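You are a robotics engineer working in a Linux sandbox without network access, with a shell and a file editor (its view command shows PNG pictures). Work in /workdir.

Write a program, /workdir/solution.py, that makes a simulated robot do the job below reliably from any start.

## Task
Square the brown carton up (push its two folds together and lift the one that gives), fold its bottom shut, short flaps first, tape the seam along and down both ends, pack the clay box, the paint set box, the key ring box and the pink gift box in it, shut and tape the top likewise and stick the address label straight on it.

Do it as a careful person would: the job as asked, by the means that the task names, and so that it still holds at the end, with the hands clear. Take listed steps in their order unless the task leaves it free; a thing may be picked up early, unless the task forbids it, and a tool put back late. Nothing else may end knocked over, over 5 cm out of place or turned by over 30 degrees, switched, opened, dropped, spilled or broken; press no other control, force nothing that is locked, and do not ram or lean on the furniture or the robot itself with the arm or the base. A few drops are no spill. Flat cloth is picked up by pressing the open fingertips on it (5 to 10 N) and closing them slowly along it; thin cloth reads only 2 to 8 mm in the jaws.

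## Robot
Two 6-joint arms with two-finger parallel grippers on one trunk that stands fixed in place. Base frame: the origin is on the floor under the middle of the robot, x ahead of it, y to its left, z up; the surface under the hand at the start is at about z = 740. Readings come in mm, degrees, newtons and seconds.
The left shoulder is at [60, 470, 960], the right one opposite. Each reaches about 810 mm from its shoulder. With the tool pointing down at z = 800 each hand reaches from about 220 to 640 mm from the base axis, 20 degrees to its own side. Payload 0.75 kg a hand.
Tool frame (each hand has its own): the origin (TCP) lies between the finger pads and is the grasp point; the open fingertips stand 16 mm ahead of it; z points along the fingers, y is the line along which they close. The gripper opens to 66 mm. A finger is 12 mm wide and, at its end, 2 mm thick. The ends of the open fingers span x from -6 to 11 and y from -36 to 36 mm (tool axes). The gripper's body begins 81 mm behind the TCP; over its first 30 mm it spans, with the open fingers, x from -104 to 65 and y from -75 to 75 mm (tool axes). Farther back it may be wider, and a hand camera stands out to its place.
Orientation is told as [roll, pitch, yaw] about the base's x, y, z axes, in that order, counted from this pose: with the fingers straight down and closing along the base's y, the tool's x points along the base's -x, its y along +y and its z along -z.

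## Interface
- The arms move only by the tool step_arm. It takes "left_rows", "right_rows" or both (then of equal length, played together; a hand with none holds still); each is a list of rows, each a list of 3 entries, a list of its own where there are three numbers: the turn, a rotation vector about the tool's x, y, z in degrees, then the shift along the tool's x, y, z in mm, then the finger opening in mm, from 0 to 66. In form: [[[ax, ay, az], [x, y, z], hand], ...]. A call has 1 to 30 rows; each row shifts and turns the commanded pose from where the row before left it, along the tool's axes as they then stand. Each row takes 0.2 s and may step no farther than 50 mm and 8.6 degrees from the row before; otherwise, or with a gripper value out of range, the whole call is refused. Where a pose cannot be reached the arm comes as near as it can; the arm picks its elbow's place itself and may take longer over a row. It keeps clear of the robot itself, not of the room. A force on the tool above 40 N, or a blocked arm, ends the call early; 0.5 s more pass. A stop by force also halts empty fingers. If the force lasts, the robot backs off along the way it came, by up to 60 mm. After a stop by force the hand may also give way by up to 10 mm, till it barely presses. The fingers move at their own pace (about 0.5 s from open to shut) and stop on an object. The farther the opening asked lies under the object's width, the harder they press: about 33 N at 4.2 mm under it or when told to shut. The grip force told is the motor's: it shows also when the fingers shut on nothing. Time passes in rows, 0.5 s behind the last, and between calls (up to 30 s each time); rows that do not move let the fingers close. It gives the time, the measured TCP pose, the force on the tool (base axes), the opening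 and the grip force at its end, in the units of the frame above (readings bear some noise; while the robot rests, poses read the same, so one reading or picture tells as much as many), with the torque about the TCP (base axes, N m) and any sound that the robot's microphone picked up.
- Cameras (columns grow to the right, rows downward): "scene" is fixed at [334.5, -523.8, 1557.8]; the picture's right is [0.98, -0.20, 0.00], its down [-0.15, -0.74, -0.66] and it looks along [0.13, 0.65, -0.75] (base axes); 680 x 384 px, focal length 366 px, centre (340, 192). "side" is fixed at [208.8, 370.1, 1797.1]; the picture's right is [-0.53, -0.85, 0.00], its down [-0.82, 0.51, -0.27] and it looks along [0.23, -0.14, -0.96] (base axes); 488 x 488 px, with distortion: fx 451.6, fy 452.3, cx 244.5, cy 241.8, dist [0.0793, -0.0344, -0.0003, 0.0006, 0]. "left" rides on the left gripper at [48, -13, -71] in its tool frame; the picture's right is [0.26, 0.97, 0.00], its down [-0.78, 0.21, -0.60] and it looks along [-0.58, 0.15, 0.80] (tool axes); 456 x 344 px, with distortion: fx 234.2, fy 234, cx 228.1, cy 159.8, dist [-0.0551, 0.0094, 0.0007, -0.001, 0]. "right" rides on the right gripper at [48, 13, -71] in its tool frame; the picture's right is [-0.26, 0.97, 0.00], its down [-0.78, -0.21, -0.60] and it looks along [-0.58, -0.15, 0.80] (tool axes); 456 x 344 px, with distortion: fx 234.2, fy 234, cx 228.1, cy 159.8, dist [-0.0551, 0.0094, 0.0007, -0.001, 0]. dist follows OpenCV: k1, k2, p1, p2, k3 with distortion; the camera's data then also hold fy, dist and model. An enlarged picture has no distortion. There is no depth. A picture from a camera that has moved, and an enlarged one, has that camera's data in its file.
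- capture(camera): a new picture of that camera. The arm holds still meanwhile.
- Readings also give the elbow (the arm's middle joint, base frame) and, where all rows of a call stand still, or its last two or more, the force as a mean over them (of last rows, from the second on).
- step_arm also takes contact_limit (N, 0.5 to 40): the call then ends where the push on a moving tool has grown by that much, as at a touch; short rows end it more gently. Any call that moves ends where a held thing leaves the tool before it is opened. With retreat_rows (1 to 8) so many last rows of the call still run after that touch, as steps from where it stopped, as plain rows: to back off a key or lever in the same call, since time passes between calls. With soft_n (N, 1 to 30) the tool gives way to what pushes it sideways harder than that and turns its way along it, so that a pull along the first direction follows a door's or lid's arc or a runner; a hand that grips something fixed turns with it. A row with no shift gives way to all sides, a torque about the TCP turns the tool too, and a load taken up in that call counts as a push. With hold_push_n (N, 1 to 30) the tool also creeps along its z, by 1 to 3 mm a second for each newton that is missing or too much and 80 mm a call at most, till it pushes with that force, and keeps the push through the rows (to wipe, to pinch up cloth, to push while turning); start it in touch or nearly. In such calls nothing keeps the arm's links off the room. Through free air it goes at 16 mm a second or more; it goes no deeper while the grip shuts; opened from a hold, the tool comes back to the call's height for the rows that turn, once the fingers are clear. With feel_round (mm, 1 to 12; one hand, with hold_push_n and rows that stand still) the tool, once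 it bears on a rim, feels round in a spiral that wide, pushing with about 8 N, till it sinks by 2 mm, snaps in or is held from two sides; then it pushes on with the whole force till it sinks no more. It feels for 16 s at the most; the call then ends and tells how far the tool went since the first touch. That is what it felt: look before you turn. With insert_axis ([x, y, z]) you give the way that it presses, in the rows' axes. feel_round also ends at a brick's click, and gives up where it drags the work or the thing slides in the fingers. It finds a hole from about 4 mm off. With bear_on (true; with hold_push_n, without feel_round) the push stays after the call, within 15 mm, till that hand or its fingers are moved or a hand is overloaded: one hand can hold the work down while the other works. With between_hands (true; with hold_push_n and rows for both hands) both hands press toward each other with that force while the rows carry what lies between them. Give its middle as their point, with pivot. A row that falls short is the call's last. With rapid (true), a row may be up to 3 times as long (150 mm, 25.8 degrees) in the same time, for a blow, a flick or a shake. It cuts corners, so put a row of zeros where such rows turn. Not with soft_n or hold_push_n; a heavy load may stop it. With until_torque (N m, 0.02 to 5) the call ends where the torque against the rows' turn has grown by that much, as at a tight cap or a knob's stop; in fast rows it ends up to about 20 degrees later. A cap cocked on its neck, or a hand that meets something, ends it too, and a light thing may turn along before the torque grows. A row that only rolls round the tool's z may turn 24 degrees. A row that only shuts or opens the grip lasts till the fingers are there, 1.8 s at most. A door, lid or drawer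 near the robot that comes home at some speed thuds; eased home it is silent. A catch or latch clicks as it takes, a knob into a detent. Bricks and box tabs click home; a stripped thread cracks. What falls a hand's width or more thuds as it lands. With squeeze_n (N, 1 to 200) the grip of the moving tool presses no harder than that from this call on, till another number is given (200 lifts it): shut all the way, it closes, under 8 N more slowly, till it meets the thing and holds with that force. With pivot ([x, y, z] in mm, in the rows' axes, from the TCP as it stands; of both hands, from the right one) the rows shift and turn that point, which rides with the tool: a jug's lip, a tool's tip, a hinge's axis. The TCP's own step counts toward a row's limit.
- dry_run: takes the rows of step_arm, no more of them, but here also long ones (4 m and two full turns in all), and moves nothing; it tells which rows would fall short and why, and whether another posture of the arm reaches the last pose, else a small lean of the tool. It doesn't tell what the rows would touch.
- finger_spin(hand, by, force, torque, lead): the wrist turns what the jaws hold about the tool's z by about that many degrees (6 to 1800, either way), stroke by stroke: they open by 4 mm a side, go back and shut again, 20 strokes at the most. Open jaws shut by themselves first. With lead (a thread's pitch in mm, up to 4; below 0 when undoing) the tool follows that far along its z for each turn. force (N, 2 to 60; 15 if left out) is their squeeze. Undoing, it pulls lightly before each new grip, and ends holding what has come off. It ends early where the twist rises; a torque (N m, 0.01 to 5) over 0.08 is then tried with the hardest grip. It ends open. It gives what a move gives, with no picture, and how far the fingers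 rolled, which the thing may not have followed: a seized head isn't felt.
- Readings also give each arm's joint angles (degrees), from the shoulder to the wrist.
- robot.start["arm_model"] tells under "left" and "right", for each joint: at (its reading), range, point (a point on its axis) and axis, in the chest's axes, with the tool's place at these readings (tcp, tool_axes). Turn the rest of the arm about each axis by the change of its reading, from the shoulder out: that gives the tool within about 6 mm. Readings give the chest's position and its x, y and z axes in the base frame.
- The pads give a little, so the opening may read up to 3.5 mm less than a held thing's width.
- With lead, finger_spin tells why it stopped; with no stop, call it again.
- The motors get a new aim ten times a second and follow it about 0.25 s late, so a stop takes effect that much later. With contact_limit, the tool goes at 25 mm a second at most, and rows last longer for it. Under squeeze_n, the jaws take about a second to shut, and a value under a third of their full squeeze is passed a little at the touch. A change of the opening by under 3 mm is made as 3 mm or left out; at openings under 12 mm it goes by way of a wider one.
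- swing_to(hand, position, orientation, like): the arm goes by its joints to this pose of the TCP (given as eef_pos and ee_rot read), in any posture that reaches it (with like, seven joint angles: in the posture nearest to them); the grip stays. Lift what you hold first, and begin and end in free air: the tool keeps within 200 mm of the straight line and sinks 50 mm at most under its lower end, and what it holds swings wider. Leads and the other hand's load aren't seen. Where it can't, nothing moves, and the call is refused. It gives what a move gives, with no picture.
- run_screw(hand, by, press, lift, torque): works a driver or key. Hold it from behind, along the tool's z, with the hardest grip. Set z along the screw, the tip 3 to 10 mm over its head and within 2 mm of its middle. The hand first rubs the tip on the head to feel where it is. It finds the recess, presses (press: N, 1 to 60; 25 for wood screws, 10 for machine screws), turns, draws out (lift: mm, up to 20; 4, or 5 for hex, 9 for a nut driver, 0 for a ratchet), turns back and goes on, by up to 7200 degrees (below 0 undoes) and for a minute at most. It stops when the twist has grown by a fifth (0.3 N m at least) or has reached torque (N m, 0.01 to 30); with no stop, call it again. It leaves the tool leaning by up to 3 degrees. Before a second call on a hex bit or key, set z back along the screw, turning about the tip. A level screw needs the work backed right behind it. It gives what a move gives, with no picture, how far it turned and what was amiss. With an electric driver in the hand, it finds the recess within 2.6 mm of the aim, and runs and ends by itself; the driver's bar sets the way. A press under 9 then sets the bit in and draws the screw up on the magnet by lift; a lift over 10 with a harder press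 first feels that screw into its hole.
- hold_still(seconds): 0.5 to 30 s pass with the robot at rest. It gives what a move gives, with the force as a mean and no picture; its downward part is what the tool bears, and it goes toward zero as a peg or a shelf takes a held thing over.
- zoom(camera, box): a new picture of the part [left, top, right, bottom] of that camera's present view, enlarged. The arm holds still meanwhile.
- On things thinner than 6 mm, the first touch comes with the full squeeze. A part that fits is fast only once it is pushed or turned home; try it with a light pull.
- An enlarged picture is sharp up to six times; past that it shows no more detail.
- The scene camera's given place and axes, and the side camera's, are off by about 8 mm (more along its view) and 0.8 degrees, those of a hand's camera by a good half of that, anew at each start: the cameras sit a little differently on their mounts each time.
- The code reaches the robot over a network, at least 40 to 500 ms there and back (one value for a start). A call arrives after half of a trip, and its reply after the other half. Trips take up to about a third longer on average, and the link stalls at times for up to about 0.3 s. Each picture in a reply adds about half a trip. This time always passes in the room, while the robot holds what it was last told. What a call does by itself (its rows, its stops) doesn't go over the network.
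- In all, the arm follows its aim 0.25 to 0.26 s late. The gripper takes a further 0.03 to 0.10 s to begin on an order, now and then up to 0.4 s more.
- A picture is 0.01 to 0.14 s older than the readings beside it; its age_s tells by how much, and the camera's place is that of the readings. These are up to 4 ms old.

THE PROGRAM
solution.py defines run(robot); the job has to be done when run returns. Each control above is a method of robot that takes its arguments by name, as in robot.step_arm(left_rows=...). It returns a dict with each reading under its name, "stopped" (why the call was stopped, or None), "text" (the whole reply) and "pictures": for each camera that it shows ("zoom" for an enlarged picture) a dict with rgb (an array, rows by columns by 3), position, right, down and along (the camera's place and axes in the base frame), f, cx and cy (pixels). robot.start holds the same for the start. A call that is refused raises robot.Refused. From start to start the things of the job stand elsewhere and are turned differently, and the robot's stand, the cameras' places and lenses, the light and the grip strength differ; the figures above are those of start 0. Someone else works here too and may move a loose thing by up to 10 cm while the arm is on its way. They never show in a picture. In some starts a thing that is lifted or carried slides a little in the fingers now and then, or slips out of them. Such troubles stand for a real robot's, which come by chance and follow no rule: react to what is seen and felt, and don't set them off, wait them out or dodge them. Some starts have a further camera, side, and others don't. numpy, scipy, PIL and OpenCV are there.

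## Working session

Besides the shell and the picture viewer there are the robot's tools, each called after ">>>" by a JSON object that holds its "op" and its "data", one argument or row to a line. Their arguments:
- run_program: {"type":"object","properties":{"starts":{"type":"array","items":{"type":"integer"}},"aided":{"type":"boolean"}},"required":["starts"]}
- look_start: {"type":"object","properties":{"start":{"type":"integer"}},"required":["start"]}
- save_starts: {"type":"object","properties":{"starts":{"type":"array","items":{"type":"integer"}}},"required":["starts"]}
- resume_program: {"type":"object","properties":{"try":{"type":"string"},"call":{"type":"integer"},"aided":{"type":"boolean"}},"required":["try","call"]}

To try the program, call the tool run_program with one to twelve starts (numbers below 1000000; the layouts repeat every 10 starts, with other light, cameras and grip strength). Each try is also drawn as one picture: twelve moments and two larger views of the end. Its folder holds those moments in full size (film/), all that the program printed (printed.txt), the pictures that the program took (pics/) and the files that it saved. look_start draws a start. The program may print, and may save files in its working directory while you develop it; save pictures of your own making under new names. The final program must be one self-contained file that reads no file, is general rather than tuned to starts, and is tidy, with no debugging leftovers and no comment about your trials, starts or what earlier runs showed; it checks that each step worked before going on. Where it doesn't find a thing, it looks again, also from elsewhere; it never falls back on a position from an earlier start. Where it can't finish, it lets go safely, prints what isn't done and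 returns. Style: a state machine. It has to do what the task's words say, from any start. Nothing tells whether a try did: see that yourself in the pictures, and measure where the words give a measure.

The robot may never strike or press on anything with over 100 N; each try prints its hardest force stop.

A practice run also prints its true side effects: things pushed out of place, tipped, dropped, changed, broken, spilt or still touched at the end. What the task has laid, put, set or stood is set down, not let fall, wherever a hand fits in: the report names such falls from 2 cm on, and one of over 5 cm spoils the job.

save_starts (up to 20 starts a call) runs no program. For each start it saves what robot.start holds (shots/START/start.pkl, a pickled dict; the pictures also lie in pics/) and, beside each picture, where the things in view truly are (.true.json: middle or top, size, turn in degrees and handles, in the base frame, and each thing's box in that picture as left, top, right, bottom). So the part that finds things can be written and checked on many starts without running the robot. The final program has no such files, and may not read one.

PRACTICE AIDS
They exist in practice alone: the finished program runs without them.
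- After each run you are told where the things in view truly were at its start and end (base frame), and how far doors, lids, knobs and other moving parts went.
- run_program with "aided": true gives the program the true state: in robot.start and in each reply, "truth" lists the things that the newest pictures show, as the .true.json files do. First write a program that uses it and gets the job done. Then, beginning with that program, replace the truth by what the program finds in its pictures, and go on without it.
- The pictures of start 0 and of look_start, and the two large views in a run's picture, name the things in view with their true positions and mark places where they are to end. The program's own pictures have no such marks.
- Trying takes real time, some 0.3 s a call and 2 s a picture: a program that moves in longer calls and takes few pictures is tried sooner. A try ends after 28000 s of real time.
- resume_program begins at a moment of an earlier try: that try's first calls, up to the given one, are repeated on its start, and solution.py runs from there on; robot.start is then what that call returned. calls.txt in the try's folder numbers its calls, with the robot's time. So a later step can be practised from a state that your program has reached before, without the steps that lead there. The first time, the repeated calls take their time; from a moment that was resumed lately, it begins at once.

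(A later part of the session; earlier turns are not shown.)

```bash
cd /workdir/dev/src; cat c_plan.py e_rig.py f_hands.py
```

```text
# ---------------------------------------------------------------------------------------------------- planning

TABLE = 740.
STAND = Block((0, 0, 435), (400, 1400, 800))
ROOM = [Block((1000, 0, TABLE - 40), (1600, 1600, 80)), STAND,
        Block((755, 350, 873), (230, 420, 270)), Block((500, 780, 1000), (2000, 260, 2000))]


def lattice(low, high, step=14):
    """Points on the edges of a block."""
    ticks = [np.linspace(a, b, int((b - a) / step) + 2) for a, b in zip(low, high)]
    points = np.stack(np.meshgrid(*ticks), -1).reshape(-1, 3)
    return points[((points == low) | (points == high)).sum(1) >= 2]


FINGER = np.array([(x, y, 16 - length) for length in (0, 8, 16, 26, 36, 48, 61, 74, 88) for k in [min(1, length / 62)]
                   for x in np.linspace(-6 - 20 * k, 6 + 28 * k, 3) for y in (0, 2 + 27 * k)])
PALM = np.vstack([lattice((-30, -76, -100), (22, 76, -72)), lattice((-104, -27, -135), (-30, 27, -88)),
                  lattice((38, -25, -87), (62, 25, -61)), lattice((-35, -35, -225), (38, 35, -100), 22)])


def fingers(jaw):
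    return [(FINGER + Y * jaw / 2) * vec(1, sign, 1) for sign in (1, -1)]


def clearance(pose, blocks, behind=0):
    """Least distance of the blocks from the hand, leaving out the first `behind` mm of the fingers."""
    points = np.vstack(fingers(pose.jaw) + [PALM])
    points = points[points[:, 2] <= 16 - behind] @ pose.R.T + pose.p
    return min(block.distance(points).min() for block in blocks)


def arm_balls(side, q, jaw, held):
    """Centres and radii of balls that wrap an arm and what it holds, and its wrist."""
    _, elbow, wrist, R = chain(side, q)
    hand = [(2 * k, sign * (jaw / 2 + 1 + 4.2 * k), 12 - 19 * k, 7 + 7.5 * k)
            for sign in (-1, 1) for k in (0, .5, 1, 1.7, 2.4, 3.2)]
    hand += [(-4, y, -88, 29) for y in (-56, -28, 0, 28, 56)] + [(0, 0, z, 44) for z in (-125, -165, -205)]
    hand += [(-80, 0, -112, 36), (-48, 0, -108, 33), (50, -10, -74, 22), (50, 10, -74, 22)]
    hand = np.vstack([hand, held])
    links = np.vstack([np.linspace(wrist, elbow, 8)[1:], np.linspace(elbow, SHOULDER[side], 7)[1:-1]])
    centres = np.vstack([(hand[:, :3] + Z * HAND) @ R.T + wrist, links])
    return centres, np.append(hand[:, 3], np.full(len(links), 42.)), wrist


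class Space:
    """The joint space of one arm among blocks and the other arm."""

    def __init__(self, arm, other, blocks, jaw):
        self.arm, self.jaw = arm, jaw
        self.other = arm_balls(other.side, other.posture, other.jaw, other.held)
        self.centres, self.turns, self.halves = (np.array([getattr(b, k) for b in blocks])
                                                 for k in ('centre', 'R', 'half'))

    def room(self, q):
        centres, radii, wrist = arm_balls(self.arm.side, q, self.jaw, self.arm.held)
        over_stand = wrist[0] < 265 and wrist[2] < 912
        if joint_margin(q - self.arm.offset) < 2 or not 20 < q[2] < 170 or abs(q[4]) < 12 or over_stand:
            return -1e3
        d = np.abs((centres - self.centres[:, None]) @ self.turns) - self.halves[:, None]
        d = norm(np.maximum(d, 0), axis=-1) + np.minimum(d.max(-1), 0)
        apart = norm(centres[:, None] - self.other[0], axis=-1) - self.other[1] - 10
        return min((d - radii).min(), (apart - radii[:, None]).min())

    def way(self, start, end, gap=22):
        """Postures from start to end with free straight moves between them, found by two random trees."""
        ends = [(q, self.room(q)) for q in (start, end)]

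        def free(a, b):
            steps = np.linspace(a, b, 2 + int(np.abs(b - a) @ vec(10, 10, 7, 4, 4, 2) / 22))[1:]
            return all(self.room(q) > min([gap] + [room - 2 + np.abs(q - e).max() * (.8 if room > -1e3 else 60)
                                                   for e, room in ends])
                       for k in (4, 2, 6, 0, 1, 3, 5, 7) for q in steps[k::8])

        def branch(tree, q):
            return min(tree, key=lambda way: np.abs(way[-1] - q).sum())

        if free(start, end):
            return [start, end]
        random, trees = np.random.default_rng(0), [[[start]], [[end]]]
        for i in range(1500):
            q = start + (end - start) * random.random() - vec(0, 12, 6, 0, 0, 0)
            q += random.normal(size=6) * vec(14, 18, 22, 16, 18, 16) * (1 + i / 300)
            mine = branch(trees[i % 2], q)
            q = mine[-1] + (q - mine[-1]) * min(1, (6 + 30 * random.random()) / np.abs(q - mine[-1]).max())
            if not free(mine[-1], q):
                continue
            trees[i % 2].append(mine + [q])
            theirs = branch(trees[1 - i % 2], q)
            if free(q, theirs[-1]):
                way = (mine + [q] + theirs[::-1])[::-1 if i % 2 else 1]
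                kept = [0]
                while kept[-1] < len(way) - 1:
                    j = kept[-1]
                    kept.append(next(k for k in range(len(way) - 1, j, -1) if k == j + 1 or free(way[j], way[k])))
                return [way[k] for k in kept]
        raise Unreachable(f'no free way for the {self.arm.side} arm')


def joint_path(arm, way, jaw, step=42, turn=7.5):
    """Poses, one a row, along straight lines in joint space."""
    path = []
    for a, b in zip(way, way[1:]):
        probes = [arm.at(q) for q in np.linspace(a, b, 9)]
        rows = 8 * max(max(norm(u.p - v.p) / step, norm(rotvec(u.R.T @ v.R)) / turn) for u, v in zip(probes, probes[1:]))
        rows = math.ceil(max(rows, np.abs(b - a).max() / 12, 1))
        path += [arm.at(q).having(jaw=jaw, push=ZERO) for q in np.linspace(a, b, rows + 1)[1:]]
    return path


# --------------------------------------------------------------------------------------- the robot as a whole

PARKED = {side: Pose(vec(330, -MIRROR[side] * 440, 1060), DOWN, 66) for side in SIDES}
GATES = {1: vec(28, 0, 84, 30, 15, -30), -1: vec(28, 0, 104, -20, -15, 20)}
TIP_CORNERS = np.array([(8, 32.4, 16), (8, -32.4, 16)])


def nudged(pose, error):
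    """The pose turned and shifted along its own axes by six numbers."""
    return Pose(pose.p + pose.R @ error[3:], pose.R @ from_rotvec(error[:3]))


class Rig(Arms):
    """The arms with their cameras and with what they know to be in the way."""

    def __init__(self, robot):
        super().__init__(robot)
        start = robot.start
        self.fixed = {name: View(name, picture) for name, picture in start['pictures'].items() if name not in SIDES}
        self.camera_error = {name: np.zeros(6) for name in start['pictures']}
        self.mount = {}
        for side in SIDES:
            R = Rotation.from_euler('xyz', start[side + '_ee_rot'], degrees=True).as_matrix() @ DOWN
            camera = View(side, start['pictures'][side]).told
            self.mount[side] = Pose(R.T @ (camera.p - start[side + '_eef_pos']), R.T @ camera.R)
        self.obstacles = {}

    def blocks(self, but=()):
        return ROOM + [block for name, block in self.obstacles.items() if name not in but]

    def space(self, side, jaw):
        return Space(self.arm[side], self.arm[OTHER[side]], self.blocks(), jaw)

    def go_posture(self, side, q, jaw=None, step=42, turn=7.5):
        """Go through free air to a posture with the wrist bent as it is now."""
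        arm = self.arm[side]
        jaw = arm.jaw if jaw is None else jaw
        for tries_left in (2, 1, 0):
            try:
                if arm.adrift:
                    self.swing(side, arm.posture)
                way = self.space(side, max(jaw, arm.jaw)).way(arm.posture, q)
                return self.play({side: joint_path(arm, way, jaw, step, turn)})
            except Stopped:
                if not tries_left:
                    raise
                step, turn = step / 2, turn / 1.5

    def bend_wrist(self, side, bent, **pace):
        """Have the wrist bent down (1) or up (-1). It swings through its stretched posture high over the table."""
        if self.arm[side].posture[4] * bent < 0:
            self.go_posture(side, GATES[-bent], **pace)
            self.swing(side, GATES[bent])

    def go(self, side, pose, bent=1):
        postures = self.arm[side].postures(pose, bent, margin=2)
        if not postures:
            raise Unreachable(f'the {side} hand cannot reach {pose.p.round()}')
        self.bend_wrist(side, bent)
        self.go_posture(side, postures[0], pose.jaw)

    def camera_pose(self, view):
        """Where the view's camera truly was."""
        pose = view.told
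        if view.camera in SIDES:
            arm, mount = self.arm[view.camera], self.mount[view.camera]
            tool = arm.at(view.reading + arm.offset)
            pose = Pose(tool.p + tool.R @ mount.p, tool.R @ mount.R)
        return nudged(pose, self.camera_error[view.camera])

    def prepared(self, view):
        """The view with its camera put right and the robot's own parts blinded out."""
        if view.camera in SIDES:
            arm, mount = self.arm[view.camera], self.mount[view.camera]
            R = view.told.R @ mount.R.T
            view.reading = nearest(inverse(arm.side, Pose(view.told.p - R @ mount.p, R)) or [arm.reading], arm.reading)
        view.pose = self.camera_pose(view)
        for arm in self.arm.values():
            pose = arm.pose
            halo = vec(1, 1, 1) * (2 * CORNERS - 1)[:, None] * (1.5 if arm.side == view.camera else 4)
            for finger in fingers(arm.opening):
                view.cover((finger + halo).reshape(-1, 3) @ pose.R.T + pose.p)
            if arm.side != view.camera:
                centres, radii, _ = arm_balls(arm.side, arm.q, arm.opening, EMPTY)
                ring = np.array([view.pose.R @ vec(cos(a), sin(a), 0) for a in range(0, 360, 30)])
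                for centre, radius in zip(centres[12:], radii[12:]):
                    view.cover(centre + ring * (radius + 3))
        return view

    def picture(self, camera):
        return self.prepared(View(camera, self.call('capture', camera=camera)['pictures'][camera]))

    def close_ups(self, point, size):
        """Enlarged pictures of the fixed cameras round a point, from those that have it in view."""
        views = []
        for name, whole in self.fixed.items():
            pose = self.camera_pose(whole)
            middle, corner = whole.project(point, pose), whole.light.shape[::-1]
            half = whole.focus[0] * size / 2 / norm(point - pose.p)
            if (middle > 0).all() and (middle < corner).all():
                box = np.concatenate([np.maximum(middle - half, 0), np.minimum(middle + half, corner)])
                reply = self.call('zoom', camera=name, box=[int(v) for v in box])
                views.append(self.prepared(View(name, reply['pictures']['zoom'])))
        return views

    def viewpoint(self, side, point, bearing, slope, spin, distance):
        """The pose whose camera sees the point from this bearing and slope, a little above its picture's middle."""
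        gaze = -(rot(Z, bearing) @ vec(cos(slope), 0, sin(slope)))
        camera = axes_zy(gaze, rot(Z, bearing) @ -X + Z * 1e-3) @ rot(Z, spin) @ rot(X, -13)
        R = camera @ self.mount[side].R.T
        return Pose(point - gaze * distance - R @ self.mount[side].p, R, 66)

    def look(self, side, point, bearing, slope, distance):
        """A picture of the point by the hand's camera, from as near the given side as the arm can get; or none."""
        arm, space = self.arm[side], self.space(side, 66)
        for turned in (0, 20, -20, 45, -45):
            poses = [self.viewpoint(side, point, bearing + turned, slope, spin, distance) for spin in range(-180, 180, 15)]
            postures = [q for pose in poses for q in arm.postures(pose, 1, 10) if q[2] > 45 and space.room(q) > 25]
            if postures:
                self.bend_wrist(side, 1)
                self.go_posture(side, nearest(postures, arm.postures(PARKED[side], 1)[0]), 66)
                return [self.picture(side)]
        return []

    def park(self, *sides):
        for side in sides:
            self.go(side, PARKED[side])

    def fingertips(self, side, views):
        """Pixels of the open fingertips' corners. The fingers are what stays dark in all of a hand's pictures."""
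        bright = cv2.resize(np.max([view.light for view in views], 0), None, fx=4, fy=4, interpolation=cv2.INTER_CUBIC)
        pixels = []
        for corner in TIP_CORNERS:
            tip, root = views[0].project(np.array([corner, corner * vec(0, 1.4, -1.2)]), self.mount[side])
            window = np.mgrid[-130:130, -130:130].reshape(2, -1).T + (tip * 4).astype(int)
            light = bright[window[:, 1], window[:, 0]]
            dark = (window[light < np.percentile(light, 5) + 28] + .5) / 4
            ahead = dark @ unit(tip - root)
            pixels.append(dark[ahead > ahead.max() - .5].mean(0))
        return np.array(pixels)

    def fit_errors(self, views, carton):
        """Fit the errors of the arms and the cameras, together with the place of the flat carton."""
        own = {side: [view for view in views if view.camera == side] for side in SIDES}
        tips = {side: self.fingertips(side, own[side]) for side in SIDES}

        def cameras(x):
            self.left.offset, self.left.seat, self.right.offset, self.right.seat, *errors = x[3:].reshape(-1, 6)
            self.camera_error = dict(zip(self.camera_error, errors))
            return [self.camera_pose(view) for view in views]

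        def marks():
            misses = [own[side][0].project(TIP_CORNERS, nudged(self.mount[side], self.camera_error[side])) - tips[side]
                      for side in SIDES]
            return np.tile(np.ravel(misses) * .4, 30)

        spread = np.concatenate([(30, 30, 3)] + [(1, 1, 1, 2.5, 2.5, 3), (.4, .4, .01, 5, 4, 3)] * 2 + [
            (.35, .35, .35, 4, 4, 5) if name in SIDES else (.8, .8, .8, 8, 8, 12) for name in self.camera_error])
        result = fit(views, lambda x: lying_carton((*x[:3], 2)), np.append(carton[:3], np.zeros(len(spread) - 3)),
                     spread, kraft, (45, 35, 25, 16, 10, 6, 4, 3), cameras=cameras, marks=marks)
        for arm in self.arm.values():
            arm.adopt()
        return result


# ------------------------------------------------------------------------------ where the hands go on the carton

CHISEL_EDGES = vec(0, -2, 16), vec(0, -33, 16)


def raised(side, pose, height, lean=15):
    """The pose with its fingertips higher, leaning toward the shoulder to stay in reach."""
    tip = pose.p + pose.R @ TIP
    return placed(tip + Z * height, rot(np.cross(Z, SHOULDER[side] - tip), lean) @ pose.R, pose.jaw, ZERO)


def pressers(carton, push, lift=0, came_from=None):
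    """Both hands' open fingertips on the flat carton; they lean into the way that they have come."""
    R, poses = rot(Z, carton.heading - 90) @ DOWN, []
    for s in (30, -180):
        way = carton.point(s, 0, 0) - (came_from or carton).point(s, 0, 0)
        poses.append(placed(carton.point(s, 0, TABLE + 9 + lift), R, 66, way * 3 / max(norm(way), 8) - Z * push))
    return poses


def chisels(carton, angle, aside, off=0., lifts=(0., 0.), effort=1.):
    """The left fingers, shut, at the fold on the table; one right finger in the notch of the fold that rises."""
    def by_angle(angles, values):
        return np.interp(angle, angles, values)

    square = rot(Z, carton.heading - 90)
    along = carton.t * by_angle((20, 35, 60, 90, 104, 115), (17, 9, 6, 2.5, 2, 0)) * effort
    down = Z * by_angle((15, 35, 60, 90, 130), (0, 3, 9, 14, 12)) * effort
    notch = carton.point(-LENGTH / 2 - WIDTH * cos(angle) - 1.5 * sin(angle) - off, aside,
                         TABLE + CARD + WIDTH * sin(angle) + lifts[1])
    return (placed(carton.point(LENGTH / 2 + off, aside, TABLE + 2.5 + lifts[0]),
                   square @ rot(X, -by_angle((65, 100), (28, 41))) @ DOWN, 0, -along, spot=CHISEL_EDGES[0]),
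            placed(notch, square @ rot(X, by_angle((8, 45, 90), (15, 40, 45))) @ DOWN, 66, along - down,
                   spot=CHISEL_EDGES[1]))


def opening_path(flat, goal, aside, angles, lifts=(0., 0.)):
    """The chisels at each angle, while the carton is taken from where it lay to the goal."""
    start = max(22, flat.skew)
    return [chisels(flat.toward(goal, ramp(angle, start, start + 38)), angle, aside, 0, lifts) for angle in angles]


def on_flap(hinge, out, angle, radius, off):
    """A point `off` outside a flap that is folded inward by the angle; `out` is its wall's outward direction."""
    return hinge + out * (off * cos(angle) - radius * sin(angle)) + Z * (radius * cos(angle) + off * sin(angle))


def end_holders(carton, skew, jaw):
    """Both hands round the short flaps, their tips on the end walls, which they turn to the skew."""
    R = rot(Z, skew - 90) @ axes_zx(leaning(-carton.w, 13), -carton.w)
    return [placed(carton.point(end * (LENGTH + CARD) / 2, 0, carton.short_hinge - 6), R, jaw) for end in (1, -1)]


def straddlers(carton, inside, depth, jaw=66):
    """Both hands astride the end walls, their middles `inside` them and their tips `depth` under the hinges."""
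    R = axes_zx(leaning(-carton.w, 13 if carton.flaps[3] > -30 else 20), -carton.w)
    return [placed(carton.point(end * (LENGTH / 2 - inside), 18, carton.short_hinge - depth), R, jaw) for end in (1, -1)]


def folders(carton, angle, radius=50, off=0, push=0):
    """Both hands' shut fingertips on the long flaps."""
    lean = np.interp(angle, (0, 90), (29, 42))
    poses = []
    for side in (1, -1):
        out = carton.w * side
        R = axes_zy(leaning(carton.t * side, 25) * cos(lean) - out * sin(lean), carton.w)
        point = on_flap(carton.point(-15, 76.75 * side, carton.long_hinge), out, angle, radius, off + 5.5)
        poses.append(placed(point, R, 0, -push * (out * cos(angle) + Z * sin(angle))))
    return poses


def seam_holder(carton, aside, height, push=0):
    """The open left hand with a fingertip on each long flap."""
    return placed(carton.point(42, aside, carton.top + height), axes_zx(leaning(carton.t, 35), carton.t), 66, -Z * push)



def top_holder(carton, height, push=0):
    """The shut left fingers on the middle of the taped carton, from behind, clear of the gun."""
    way = rot(Z, -66) @ carton.t
    return placed(carton.point(-5, 15, carton.top + height), axes_zx(leaning(way, 42), way), 0, -Z * push)


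def flippers(carton, z, turn, pitch, off=0, push=0):
    """The shut left fingers as a pivot on the back wall; the open right ones on the front wall turn the carton."""
    w = carton.w
    R = rot(w, turn - 160) @ axes_zx(w, -Z)
    return (placed(carton.point(0, 82.5 + off, z), axes_zx(-w - .75 * carton.t - .6 * Z, -Z), 0, -w * push),
            placed(carton.point(0, -78.5 - off - 6 * sin(pitch), z), R @ rot(Y, -pitch * np.sign(R[2, 0])), 66, w * push))


def spreaders(carton, angle, radius=52, push=0):
    """Both hands' open fingertips on the inside of the long flaps."""
    return [placed(on_flap(carton.point(0, 75 * side, carton.long_hinge), out, angle, radius, -7),
                   axes_zx(leaning(out, np.interp(angle, (-60, 0), (30, 22))), -carton.w), 66,
                   push * (out * cos(angle) + Z * sin(angle)))
            for side in (1, -1) for out in [carton.w * side]]


# ------------------------------------------------------------------------------------- the tape gun and the label

NIP = vec(0, 0, 8)  # where the gun's handle lies between the pads
GUN_BALLS = np.array([(190, -28, 0, 36), (157, -18, 0, 38), (84, 25, 0, 66), (14, 0, 0, 30), (-86, 0, 0, 24)], float)
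GUN_MASS, GUN_CENTRE = .66, vec(70, 16.5, -3)
GUN_UP = vec(5, 10, 80, 84, 60, -95)  # a posture on the way to the gates in which the gun keeps hanging


class Grasp(NamedTuple):
    """How the gun sits in the hand: turned about the pads' axis, slid along and into the jaws, and prising them open."""
    slant: float = 83.
    slid: float = -2.
    deep: float = -11.
    give: float = 0.

    @property
    def gun(self):
        R = rot(Y, self.slant) @ np.column_stack([Z, -Y, X]) @ rot(Z, self.give)
        return Pose(NIP - R @ vec(self.slid, 0, self.deep), R)

    def point(self, in_gun):
        return self.gun.p + in_gun @ self.gun.R.T

    def hand(self, roller, R, push=ZERO):
        """The hand's pose for the gun's roller at a point, with the gun's axes R."""
        return placed(roller, R @ self.gun.R.T, 0, push, spot=self.point(ROLLER))


PICK = Grasp(86, 0, -15)


def propping(place, yaw, grasp, lift):
    """The gun is too long to be lifted level, so it is reared up with its roller on the table until it hangs."""
    stages = np.array([(0, 0, yaw, 0, 0), (16, -3, -21, -21, -30), (37, 16, -24, -37, -35), (53, 41, -32, -51, -33),
                       (73, 62, -33, -65, -36)])
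    start, path = vec(*place[:2], TABLE) + rot(Z, yaw) @ ROLLER, []
    for stage in np.linspace(0, 4, 21):
        pitch, roll, turn, dx, dy = (np.interp(stage, range(5), column) for column in stages.T)
        R = rot(Z, turn) @ rot(Y, pitch) @ rot(X, roll)
        lowest = np.append(-12.5 * unit(R[2, :2] - (1e-3, 0)), -29)
        path.append(grasp.hand(start + vec(dx, dy, lift * min(1, 3 * stage) - R[2] @ lowest), R))
    return path


def taping(carton, grasp, s, height, lean, push=ZERO, roll=0):
    """The roller over the seam; the gun leans toward the left end, and when it leans far it is square to the end walls."""
    yaw = (carton.skew - 90) * ramp(abs(lean), 30, 50)
    R = rot(carton.t, roll) @ rot(Z, yaw) @ axes_zx(-carton.w, leaning(carton.t, lean))
    return grasp.hand(carton.point(s, 0, carton.top + height), R, push)


def label_holder(edge, heading, slope, jaw):
    """The right fingers round the end of a label that leaves its edge with this heading and slopes down."""
    R = rot(Z, heading) @ rot(Y, slope)
    return placed(edge + R @ vec(11, -8, 0), axes_zy(R @ rot(Z, 30) @ X, R @ Z), jaw)
```

```bash
cd /workdir/dev/src; cat d_see.py; cat ../wrap.py ../wrap2.py
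```

```text
# ------------------------------------------------------------------------------------------------------ vision
# A shape is an array of solids. A solid is a slanted block: a corner and the three edges that leave it.

CORNERS = np.array([[i, j, k] for i in (0, 1) for j in (0, 1) for k in (0, 1)], float)
EDGES = np.array([(a, b) for a in CORNERS for b in CORNERS if (b - a).sum() == 1 and (b >= a).all()])


def solid(low, high):
    return np.vstack([low, np.diag(np.subtract(high, low))]).astype(float)


def posed(shape, origin, R):
    shape = np.asarray(shape) @ R.T
    shape[:, 0] += origin
    return shape


def points_of(shape, which, where):
    return shape[which, 0] + np.einsum('nk,nkd->nd', where, shape[which, 1:])


def struck(shape, eye, points):
    """Whether the ray from the eye through each point meets the shape."""
    inverses = np.linalg.inv(shape[:, 1:])
    start = np.einsum('sd,sdk->sk', eye - shape[:, 0], inverses)[:, None]
    along = (points - eye) @ inverses + 1e-12
    a, b = -start / along, (1 - start) / along
    near, far = np.minimum(a, b).max(2), np.maximum(a, b).min(2)
    return ((near < far) & (far > 0)).any(0)


def outline(shape, eye, step):
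    """Points of the shape's outline as seen from the eye: solid, place in it, outward direction."""
    which, where, along = [], [], []
    for i, block in enumerate(shape):
        for a, b in EDGES:
            edge = (b - a) @ block[1:]
            count = int(norm(edge) / step)
            if count:
                which.append(np.full(count, i))
                where.append(a + np.outer((np.arange(count) + .5) / count, b - a))
                along.append(np.tile(edge, (count, 1)))
    which, where = np.concatenate(which), np.vstack(where)
    points = points_of(shape, which, where)
    out = np.cross(np.vstack(along), points - eye)
    out /= norm(out, axis=1)[:, None] + 1e-9
    ahead, behind = (struck(shape, eye, points + out * .3 * sign) | struck(shape, eye, points + out * 4 * sign)
                     for sign in (1, -1))
    rim = ahead != behind
    return which[rim], where[rim], np.where(ahead[:, None], -out, out)[rim]


def ramp(value, low, high):
    return np.clip((value - low) / (high - low), 0, 1)


class View:
    """A picture with its camera's place, and its colours balanced on what is grey in it."""

    def __init__(self, camera, picture):
        self.camera = camera
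        self.focus = vec(picture['f'], picture.get('fy', picture['f']))
        self.centre = vec(picture['cx'], picture['cy'])
        self.lens = picture.get('dist')
        u, _, v = np.linalg.svd(np.column_stack([picture[k] for k in ('right', 'down', 'along')]))
        self.told = self.pose = Pose(np.array(picture['position'], float), u @ v)
        rgb = cv2.GaussianBlur(picture['rgb'].astype(np.float32), (0, 0), .7) + 1
        sample = rgb[::4, ::4].reshape(-1, 3)
        share = sample / sample.sum(1, keepdims=True)
        grey = (np.ptp(share, axis=1) < .085) & (sample.mean(1) > 60) & (sample.max(1) < 245)
        if grey.mean() > .05:
            rgb /= 3 * np.median(share[grey], 0).astype(np.float32)
        self.light = rgb.mean(2)
        self.red, self.green, self.blue = np.moveaxis(rgb / (3 * self.light[..., None]), 2, 0)
        self.blind = np.zeros(self.light.shape, np.uint8)
        self.ground = np.median(sample.mean(1)[sample.mean(1) > 60])
        self.inks = {}

    def project(self, points, pose=None):
        pose = pose or self.pose
        v = (points - pose.p) @ pose.R
        xy = v[..., :2] / np.maximum(v[..., 2:], 1)
        if self.lens is not None:
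            k1, k2, p1, p2, k3 = self.lens
            r2 = np.minimum((xy ** 2).sum(-1, keepdims=True), 3)
            skew = 2 * (xy[..., :1] * p2 + xy[..., 1:] * p1)
            xy = xy * (1 + r2 * (k1 + r2 * (k2 + r2 * k3)) + skew) + r2 * vec(p2, p1)
        return xy * self.focus + self.centre

    def on_plane(self, pixels, z):
        """Where the rays through these pixels come to the height z."""
        K = np.array([[self.focus[0], 0, self.centre[0]], [0, self.focus[1], self.centre[1]], [0, 0, 1]])
        xy = cv2.undistortPoints(np.asarray(pixels, float).reshape(-1, 1, 2), K, self.lens).reshape(-1, 2)
        rays = np.column_stack([xy, np.ones(len(xy))]) @ self.pose.R.T
        return self.pose.p + rays * ((z - self.pose.p[2]) / np.minimum(rays[:, 2:], -1e-6))

    def cover(self, points):
        """Blind the part of the picture behind the hull of these points."""
        points = points[(points - self.pose.p) @ self.pose.R[:, 2] > 8]
        if len(points) > 2:
            cv2.fillConvexPoly(self.blind, cv2.convexHull(np.clip(self.project(points), -4e3, 4e3).astype(np.int32)), 1)

    def ink(self, colour):
        """How well each pixel has the colour, from 0 to 1; not a number where that cannot be told."""
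        if colour not in self.inks:
            self.inks[colour] = np.where(self.blind, np.nan, colour(self)).astype(np.float32)
        return self.inks[colour]

    def sample(self, colour, pixels):
        flat = (pixels - .5).astype(np.float32).reshape(len(pixels), -1, 2)
        ink = cv2.remap(self.ink(colour), flat[..., 0], flat[..., 1], cv2.INTER_LINEAR, borderValue=np.nan)
        return ink.reshape(pixels.shape[:-1])

    def edges(self, shape, colour, reach, step):
        """For the outline's points: the colour's nearest border within `reach` mm across the outline."""
        which, where, out = outline(shape, self.pose.p, step)
        points = points_of(shape, which, where)
        pixels = self.project(points)
        across = self.project(points + out) - pixels
        scale = norm(across, axis=1) + 1e-9
        across /= scale[:, None]
        pace = max(.5, reach * np.median(scale) / 40) if len(points) else 1
        span = int(max(reach * np.median(scale), 2.5) / pace) if len(points) else 1
        offsets = np.arange(-span - 6, span + 7) * pace
        seen = np.isfinite(self.sample(colour, pixels[:, None] + offsets[[span, span + 12], None] * across[:, None])).all(1)
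        ink = self.sample(colour, pixels[:, None] + offsets[:, None] * across[:, None])
        drop = np.nan_to_num((ink[:, 3:-9] - ink[:, 9:-3]) * (ink[:, 12:] < .45) * (ink[:, :-12] > .4))
        offsets = offsets[6:-6]
        best = (drop * np.exp(-.5 * (offsets / offsets[-1]) ** 2)).argmax(1)
        peak = drop[np.arange(len(drop)), best]
        weights = np.maximum(drop - .5 * peak[:, None], 0) * (np.abs(np.arange(len(offsets)) - best[:, None]) < 6)
        borders = pixels + across * ((weights @ offsets) / (weights.sum(1) + 1e-9))[:, None]
        found = peak > .3
        return Edges(which[found], where[found], borders[found], (across / scale[:, None])[found], (seen | found).sum())


class Edges(NamedTuple):
    which: np.ndarray
    where: np.ndarray
    pixels: np.ndarray
    across: np.ndarray  # mm outward for a pixel to the right and one down
    expected: int


class Fit(NamedTuple):
    x: np.ndarray
    doubt: np.ndarray  # how far off each number may be
    share: float  # of the outline in view, the part that lies on a border of the colour
    count: int  # the number of outline points in that part


def kraft(view):
    warm = view.red - view.blue
    return np.where((view.light < 52) & (warm < .1), np.nan, ramp(warm, .02, .14))


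def search(views, model, starts, colour, reach, pace):
    """The best of the starts, each shifted in its first two numbers (x, y) over a grid."""
    ticks = np.arange(-int(reach / pace), int(reach / pace) + 1) * pace
    shifts = np.stack(np.meshgrid(ticks, ticks, [0.]), -1).reshape(-1, 1, 3)
    best = (-np.inf, None)
    for x in starts:
        shape, score = model(x), 0
        for view in views:
            which, where, out = outline(shape, view.pose.p, 2 * pace)
            points = points_of(shape, which, where) + shifts
            inside, outside = (view.sample(colour, view.project(points + out * sign * pace)) for sign in (-1, 1))
            score = score + np.nansum(inside - .5, 1) + np.nansum(.5 - outside, 1) + np.nansum(inside * (1 - outside), 1)
        i = int(np.argmax(score))
        if score[i] > best[0]:
            best = (score[i], x + np.append(shifts[i, 0, :2], np.zeros(len(x) - 2)))
    return best[1]


def fit(views, model, x, spread, colour, reaches=(16, 9, 5, 3, 3), step=7, cameras=None, marks=None):
    """Lay the outline of model(x) on the colour's borders in all views, starting from x, which may be off by spread.

    With cameras(x), x moves the cameras too; marks() then gives further misses to make small."""
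    x, spread = np.array(x, float), np.array(spread, float)
    likely = x.copy()
    cameras = cameras or (lambda _: [view.pose for view in views])

    def misses(x):
        shape = model(x)
        return np.concatenate([((view.project(points_of(shape, e.which, e.where), pose) - e.pixels) * e.across).sum(1)
                               for view, pose, e in zip(views, cameras(x), edges)] + ([marks()] if marks else []))

    for reach in reaches:
        for view, pose in zip(views, cameras(x)):
            view.pose = pose
        edges = [view.edges(model(x), colour, reach, step) for view in views]
        miss, noise = misses(x), max(.6, reach / 5)
        slopes = np.column_stack([(misses(x + h) - miss) / 1e-3 for h in np.diag(spread * 1e-3)])
        change, pull = np.zeros(len(x)), (likely - x) / spread
        for loose in (4, 2, 1, 1, 1):
            weights = 1 / (1 + ((miss + slopes @ change) / (noise * loose)) ** 2) ** 1.5 / (3 * noise) ** 2
            normal = slopes.T @ (slopes * weights[:, None]) + np.eye(len(x))
            change = np.linalg.solve(normal, pull - slopes.T @ (weights * miss))
        x += change * spread
    for view, pose in zip(views, cameras(x)):
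        view.pose = pose
    count = int((np.abs(misses(x)[:sum(len(e.which) for e in edges)]) < 2).sum())
    doubt = np.sqrt(np.diag(np.linalg.inv(normal))) * spread
    return Fit(x, doubt, count / max(1, sum(e.expected for e in edges)), count)


# ------------------------------------------------------------------------------------------ the things' shapes

LENGTH, WIDTH, CARD, FLAP = 220., 150., 3.5, 75.  # the carton inside, its card, its flaps
HINGES = (47., 50.5)  # of the short and the long flaps, from the middle of the walls


def tube(skew, upper=(0, 0, 0, 0), lower=(0, 0, 0, 0)):
    """The carton round the middle of its front wall, with x toward its left end, y out of that wall, z along the tube.

    `skew` is 90 when it is square; the flaps (left, back, right, front) are folded inward by the angles given."""
    side = WIDTH * vec(-cos(skew), -sin(skew), 0)
    corners = [X * LENGTH / 2, X * LENGTH / 2 + side, side - X * LENGTH / 2, -X * LENGTH / 2]
    shape = []
    for i, corner in enumerate(corners):
        run, hinge = corners[(i + 1) % 4] - corner, HINGES[i % 2]
        along = unit(run)
        out = vec(-along[1], along[0], 0)
        shape.append((corner - Z * hinge, run, Z * 2 * hinge, out * CARD))
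        for up, fold in ((Z, upper[i]), (-Z, lower[i])):
            face = (out * cos(fold) + up * sin(fold)) * CARD
            shape.append((corner + along * 3 + up * hinge + (out * CARD - face) / 2, run - along * 6,
                          (up * cos(fold) - out * sin(fold)) * FLAP, face))
    return np.array(shape)


LYING, UPTURNED, UPRIGHT = 'lying', 'upturned', 'upright'
WAIST = {UPTURNED: TABLE + 126, UPRIGHT: TABLE + 52.5}


class Carton:
    """Where the carton is and how it is folded.

    x, y: the middle of its plan or, while it lies, of the wall that it lies on. t points along its length to the left
    end, w across it to the back. The flaps are the upper ones (left, back, right, front), folded inward."""

    def __init__(self, stance, x, y, heading, skew=90., *flaps):
        self.stance, self.heading, self.skew, self.flaps = stance, heading, skew, flaps or (0, 0, 0, 0)
        self.numbers = vec(x, y, heading, skew, *self.flaps)
        self.centre, self.t, self.w = vec(x, y, 0), rot(Z, heading) @ X, rot(Z, heading) @ -Y
        if stance != LYING:
            self.short_hinge, self.long_hinge = (WAIST[stance] + hinge for hinge in HINGES)
            self.top = self.long_hinge + 2

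    def point(self, s, w, z):
        return self.centre + self.t * s + self.w * w + Z * z

    def folded(self, *flaps, skew=None):
        return Carton(self.stance, *self.numbers[:3], skew or self.skew, *flaps)

    def toward(self, other, share):
        return Carton(self.stance, *(self.numbers + (other.numbers - self.numbers) * share))

    @property
    def shape(self):
        if self.stance == LYING:
            return posed(tube(self.skew), self.point(0, 0, TABLE + CARD), np.column_stack([self.t, -Z, -self.w]))
        origin = self.point(WIDTH / 2 * cos(self.skew), -WIDTH / 2 * sin(self.skew), WAIST[self.stance])
        return posed(tube(self.skew, self.flaps, [90 * (self.stance == UPRIGHT)] * 4), origin, rot(Z, self.heading))

    @property
    def block(self):
        return bounds(self.shape, self.heading)


def bounds(shape, yaw):
    """The upright block round a shape, down to the table."""
    corners = (shape[:, :1] + CORNERS @ shape[:, 1:]).reshape(-1, 3) @ rot(Z, yaw)
    low, high = np.append(corners[:, :2].min(0), TABLE), corners.max(0)
    return Block(rot(Z, yaw) @ (low + high) / 2, high - low, yaw)


def lying_carton(x):
    return Carton(LYING, *x).shape


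def green_over(view):
    return view.green - (view.red + view.blue) / 2


def blue(view):
    return ramp(view.blue - view.red, .03, .11)


def green(view):
    return ramp(green_over(view), .025, .07)


def pink(view):
    warm = view.red - view.blue
    return ramp(-green_over(view) - .2 * warm, .015, .04) * ramp(warm, 0, .04)


def red(view):
    return ramp(view.red - view.green - .6 * (view.green - view.blue), .12, .26)


def white(view):
    return ramp(view.light / view.ground, 1.2, 1.6) * ramp(-np.abs(green_over(view)), -.05, -.03) * (1 - blue(view))


def white_and_orange(view):
    warm = view.red - view.blue
    return np.maximum(white(view), ramp(-green_over(view), .01, .035) * ramp(warm, .17, .22) * (1 - pink(view)))


def brightness(view):
    return view.light


def warmth(view):
    return np.where(view.light < 22, np.nan, view.red - view.blue)


def amber(view):
    return ramp(warmth(view), .23, .31)


def disc(centre, radius, thickness=1):
    bar = [solid((-radius, -.2 * radius, -thickness), (radius, .2 * radius, 0))]
    return np.vstack([posed(bar, centre, rot(Z, angle)) for angle in np.arange(0, 180, 22.5)])


def box(size):
    return np.array([solid(vec(*size) * vec(-.5, -.5, 0), vec(*size) * vec(.5, .5, 1))])


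class Kind(NamedTuple):
    """A thing that lies flat: its shape in its colour, the height of its origin, and the headings it may have."""
    shape: np.ndarray
    colour: object
    height: float
    headings: range

    def at(self, x):
        """x: the origin's x and y, the heading, the origin's height."""
        return posed(self.shape, vec(x[0], x[1], x[3]), rot(Z, x[2]))


CLAY, PAINT, KEYS, GIFT = 'clay box', 'paint set box', 'key ring box', 'pink gift box'
LABEL, GUN, BOARD = 'address label', 'tape gun', 'board'
SIZES = {CLAY: (100, 50, 32), PAINT: (105, 40, 28), KEYS: (62, 44, 24), GIFT: (50, 50, 36), LABEL: (114, 76, .5)}
KINDS = {name: Kind(box(SIZES[name]), colour, TABLE + 9, range(0, 180, 12))
         for name, colour in ((PAINT, blue), (KEYS, green), (GIFT, pink))}
KINDS[CLAY] = Kind(np.array([solid((-50, -25, 31), (50, 25, 32))]), white_and_orange, TABLE + 9, range(0, 180, 12))
KINDS[BOARD] = Kind(box((330, 200, 9)), kraft, TABLE, range(0, 180, 6))
KINDS[LABEL] = Kind(box(SIZES[LABEL]), white, TABLE + 75, range(-60, 61, 10))
# The gun's frame: the origin in the handle where it is gripped, x toward the roller, y toward the roll.
HANDLE, ROLLER = solid((-100, -11, -13.5), (25, 10, 13.5)), vec(190, -33.5, 0)
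KINDS[GUN] = Kind(np.vstack([[HANDLE], disc(vec(85.5, 26, 25), 37)]), red, TABLE + 29, range(-60, 61, 6))
HANDLE_AND_TAPE = np.vstack([[HANDLE, [(133, 51, -24), (46, -90, 0), (0, 0, 48), (1, .5, 0)]],
                             disc(vec(85.5, 26, 24), 53.5, 48), disc(ROLLER + Z * 24, 12, 48)])


def hanging_label(x):
    """x: the held edge's x and y, the heading, the held edge's height, and by how much the free end droops."""
    edge, shape = vec(x[0], x[1], x[3]), []
    for share in (.2, .65, .95, 1.05):
        R = rot(Z, x[2]) @ rot(Y, 24 + x[4] * share)
        shape.append(posed([solid((0, -38, -.5), (28.5, 38, 0))], edge, R)[0])
        edge = edge + R[:, 0] * 28.5
    return np.array(shape)


def locate(views, name, near, reach):
    """Find a thing within reach of a point."""
    kind = KINDS[name]
    x = search(views, kind.at, [vec(*near[:2], a, kind.height) for a in kind.headings], kind.colour, reach, 7)
    return fit(views, kind.at, x, (15, 15, 12, 3), kind.colour, (12, 8, 5, 3, 3), step=5)


def room_taken(name, x):
    """The block that a thing takes up; the label's includes its feeder."""
    whole = {LABEL: [solid((-57, -60, 0), (86, 60, 1))], GUN: [solid((-101, -46, 0), (206, 80, 29))]}
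    return bounds(posed(whole.get(name, KINDS[name].shape), vec(x[0], x[1], x[3]), rot(Z, x[2])), x[2])




# ---- development wrapper ----
import pickle, os, sys, glob, time, traceback, io
np.set_printoptions(precision=1, suppress=True, linewidth=220)
class _U(pickle.Unpickler):
    def find_class(s, m, n): return globals()[n] if m == '_sol' else super().find_class(m, n)
import types
_m = types.ModuleType('_sol'); sys.modules['_sol'] = _m
for _k, _v in list(globals().items()):
    if isinstance(_v, (type, types.FunctionType)) and getattr(_v, '__module__', None) == globals().get('__name__', 'builtins') or _k in ('Pose', 'Fit', 'Edges'):
        _v.__module__ = '_sol'; setattr(_m, _k, _v)
_D = dict(n=0, truth={}, seen=[], state='', k=0, t=0)
_log = open('log.txt', 'a')
def log(*a): print(_D['n'], *a, file=_log, flush=True)
_call = Arms.call
def _dev_call(s, name, **kw):
    _D['n'] += 1
    try: r = _call(s, name, **kw)
    except Trouble as e:
        log('!!', name, type(e).__name__, e, [(a.side[0], a.pose.p) for a in s.arm.values()]); _notes(s.reply); raise
    if 'time_s' in r: _D['t'] = r['time_s']; _notes(r)
    if r.get('pictures'):
        _D['pic'] = list(r['pictures'].values())[0]; _D['seen'] = r.get('truth', [])
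        for t in _D['seen']: _D['truth'][t['name']] = t
    return r
def _notes(r):
    for ln in r['text'].split('\n'):
        if not ln.startswith(('left_', 'right_', 'time_s', 'chest', 'stops so far', 'head pan', 'right joints', 'left joints')) and ln != r['stopped']: log('  NOTE', ln[:200])
Arms.call = _dev_call
_prepared = Rig.prepared
def _dev_prepared(s, view):
    v = _prepared(s, view); v.n = _D['n']
    if "pic" in _D and "DRY" not in os.environ:
        p = dict(_D['pic']); p['rgb'] = cv2.imencode('.png', p['rgb'])[1]
        with open('views.pkl', 'ab') as f:
            pickle.dump(dict(n=_D['n'], state=_D['state'], camera=v.camera, pic=p, pose=tuple(v.pose[:2]), blind=cv2.imencode('.png', v.blind)[1], truth=_D['seen'],
                             reply={k: x for k, x in s.reply.items() if k not in ('pictures', 'truth', 'text', 'arm_model')}, tool={h: tuple(a.pose[:2]) for h, a in s.arm.items()}), f)
    return v
Rig.prepared = _dev_prepared
def rep(rig, tag, *hs):
    for h in hs or SIDES:
        a = rig.arm[h]; log(tag, h[0], 'p', a.pose.p, 'err', a.pose.p-a.aim.p, 'F', rig.reply[h+'_force'], 'o', a.opening, 'q', a.q.round())

# ---- development driver ----
def _cart(c): return np.round(c.numbers, 1)
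def _truth(*names):
    out = []
    for t in _D['seen']:
        n = t['name']
        if n == 'brown carton': out.append(f"C{t['centre']} y{t['yaw']} t{t['tilt']}")
        elif n.startswith('brown carton') and t.get('now'): out.append(''.join(w[0] for w in n.replace('back', 'Back').split()[2:])+'=%d' % t['now'])
        elif any(k in n for k in names) and 'centre' in t: out.append(f"{n[:9]}{t['centre']} y{t.get('yaw')} t{t.get('tilt')}")
    return ' '.join(out)
_fit = fit
def fit(views, model, x, *a, **k):
    r = _fit(views, model, x, *a, **k); log('   fit', len(views), r.x[:8], 'doubt', r.doubt[:4], 'share %.2f' % r.share, r.count); return r
_see = Job.see_carton
def _dev_see(s, *a, **k):
    try: return _see(s, *a, **k)
    finally: log('   truth', _truth())
Job.see_carton = _dev_see
_note = Job.note
def _dev_note(s, name, x):
    t = _D['truth'].get({GUN: 'red tape gun', BOARD: 'order ware board'}.get(name, name), {}); log('   note', name, x, t.get('centre'), t.get('yaw')); return _note(s, name, x)
Job.note = _dev_note
_part = Job.part_walls
def _dev_part(s):
    try: _part(s)
    finally: log('   table_error', s.table_error)
Job.part_walls = _dev_part
_play = Arms.play
SLOW = {}
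def _dev_play(s, paths, **k):
    n = SLOW.get(_D['state']); f = sys._getframe(1)
    if n and f.f_code.co_name != 'go_posture' and not k:
        count = max(map(len, paths.values()))
        for i in range(0, count, n):
            _dev_play1(s, {h: p[min(i, len(p)-1):i+n] for h, p in paths.items()})
            for cam in s.fixed: s.picture(cam) if cam == 'scene' else None
            log('      ', _truth()); s.close_ups(s.carton.block.centre+Z*80, 420)
    else: _dev_play1(s, paths, **k)
def _dev_play1(s, paths, **k):
    try: return _play(s, paths, **k)
    finally:
        f = sys._getframe(1); names = []
        while f and f.f_code.co_name not in (_D['state'], 'part_walls', 'press_wall'): names.append(f.f_code.co_name); f = f.f_back
        if 'go_posture' not in names:
            log('  L%d' % (f.f_lineno if f else 0), *['%s e%s o%.1f F%s q%s' % (h[0], (s.arm[h].pose.p-s.arm[h].aim.p), s.arm[h].opening, np.round(s.reply[h+'_force']).astype(int), s.arm[h].q[[2, 4]].round().astype(int)) for h in paths])
Arms.play = _dev_play

STATES = 'calibrate survey slide square stand_up true_up crease shut fetch_gun tape_first_end tape_seam tape_last_end return_gun inspect_tape flip spread take_box put_box fetch_label lay_label press_label recover'.split()
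_gaps = Job.tape_gaps
def _dev_gaps(s):
    g = _gaps(s); log('   gaps', g); return g
Job.tape_gaps = _dev_gaps
def _save(job, state):
    d = {k: (('M', v.__name__) if isinstance(v, types.MethodType) else v) for k, v in job.__dict__.items() if k not in ('robot', 'reply', 'fixed')}
    pickle.dump((d, state, {k: v for k, v in _D.items() if k != 'pic'}), open('ck_%d_%s_%.1f.pkl' % (_D['n'], state, _D['t']), 'wb'))
def _begin(robot):
    if robot.start.get('time_s', 0) > 0:
        job = Job.__new__(Job); job.robot = robot; job.reply = robot.start; job.__dict__.update({k: v for k, v in Job(type('R', (), dict(start=pickle.load(open(glob.glob('/workdir/runs/*/start.pkl')[0], 'rb'))))).__dict__.items() if k not in ('robot', 'reply')})
        fs = [f for f in sorted(glob.glob('/workdir/runs/*/ck_*_*.pkl'), key=os.path.getmtime) if abs(float(f.split('_')[-1][:-4])-robot.start['time_s']) < 4]
        def _miss(f):
            try: a = pickle.load(open(f, 'rb'))[0]['arm']
            except Exception: return 1e9
            return sum(np.abs(a[h].reading-np.delete(robot.start[h+'_joint angles'], 2)).sum() for h in SIDES)+abs(float(f.split('_')[-1][:-4])-robot.start['time_s'])*.3
        fs = sorted(fs, key=lambda f: -_miss(f))
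        d, state, D = pickle.load(open(fs[-1], 'rb')); _D.update(D); log('resumed', fs[-1])
        job.__dict__.update({k: getattr(job, v[1]) if isinstance(v, tuple) and len(v) == 2 and isinstance(v[0], str) and v[0] == 'M' else v for k, v in d.items()})
        if 'fixed' not in d: job.fixed = {n: View(n, p) for n, p in pickle.load(open(_D['start'], 'rb'))['pictures'].items() if n not in SIDES}
        else: _D['start'] = sorted(glob.glob('/workdir/runs/*_' + os.path.dirname(fs[-1]).split('_')[-1] + '/start.pkl'))[-1]
        if 'packed' in d: job.unpacked = [b for b in BOXES if b not in d['packed']]
        job.state = getattr(job, {'pack': 'take_box'}.get(state, state)); return job
    job = Job(robot); pickle.dump(dict(robot.start), open('start.pkl', 'wb')); _D['start'] = os.path.abspath('start.pkl')
    return job
class _Halt(Exception): pass
def _hook(name):
    f = getattr(Job, name)
    def g(s):
        _D['state'] = name; log('STATE', name, 't', _D['t'], 'tries', s.tries)
        if _D['n']: _save(s, name)
        if name == STOP or (name, s.carton and s.carton.stance) == STOP or _D.get('fails', 0) > MAXFAIL: raise _Halt
        try: return f(s)
        except Exception as e:
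            log('FAILED', name, repr(e), traceback.format_exc().split('\n')[-8:] if not isinstance(e, Trouble) else ''); _D['fails'] = _D.get('fails', 0)+1
            raise
    g.__name__ = name; setattr(Job, name, g)
import re
for _n in STATES: _hook(_n)
MAXFAIL = 3
def run(robot):
    job = _begin(robot); _D['fails'] = 0
    try: job.run()
    except _Halt: pass
    except Exception as e: print('CRASH', repr(e)[:200]); log(traceback.format_exc())
    try:
        for cam in job.fixed: job.picture(cam); log('END', _truth('box', 'label', 'gun'))
        if job.carton: job.close_ups(job.carton.block.centre, 520)
    except Exception as e: log(repr(e))
    print('ended in', _D['state'])
STOP = None
def _true_grasp(s):
    t = _D['truth'].get('red tape gun')
    if not t or 'DRY' in os.environ: return None
    hand = s.right.pose; v = hand.R.T@(vec(*t['centre'])-vec(*t['handles'][0]))
    sl = math.degrees(math.atan2(v[0], v[2])); give = math.degrees(math.atan2(-v[1], math.hypot(v[0], v[2])))-10.25
    G = Grasp(sl, 0, 0, give).gun.R; nip = G.T@(NIP-(hand.R.T@(vec(*t['centre'])-hand.p)-G@vec(48.5, 17, 0)))
    return vec(sl, nip[0], nip[2], give, nip[1])
_see_grasp = Job.see_grasp
def _dev_see_grasp(s, *a):
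    _see_grasp(s, *a); s.picture(RIGHT); t = _true_grasp(s); log('   grasp', np.array(s.grasp), 'true', t, 'o', s.right.opening, 'grip', s.reply['right_grip_force'])
    if TRUE_GRASP and t is not None: s.hold_gun(Grasp(*t[:3]))
Job.see_grasp = _dev_see_grasp
TRUE_GRASP = TRUE_ROLLER = False
_roll = Job.roll
def _dev_roll(s, *a, **k):
    _roll(s, *a, **k); c = s.carton; r = s.right.point(s.right.spot)-c.centre
    rip = 'RIP'*s.heard('rip'); tr = ''
    if TRUE_ROLLER and 'DRY' not in os.environ:
        s.picture(RIGHT); t = _true_grasp(s); G = Grasp(*t[:4]); p = s.right.point(G.point(ROLLER)+G.gun.R@(-Y*t[4]))-c.centre
        tr = 'TRUE s %.0f w %.0f z %.0f sl %.1f give %.1f slid %.0f' % (p@c.t, p@c.w, p[2]-c.top, t[0], t[3], t[1])
    if 'DRY' not in os.environ: log('      roller s %.0f w %.0f z %.0f' % (r@c.t, r@c.w, r[2]-c.top), 'aim', np.array(a[-1][:3], float), 'push %.1f F %.1f' % (norm(s.right.aim.push), abs(s.right.pressing(c.t))), 'give %.1f' % s.grasp.give, 'dq', (s.right.q-s.right.posture)[[0, 1, 5]], 'o', s.right.opening, tr, rip)
Job.roll = _dev_roll
```

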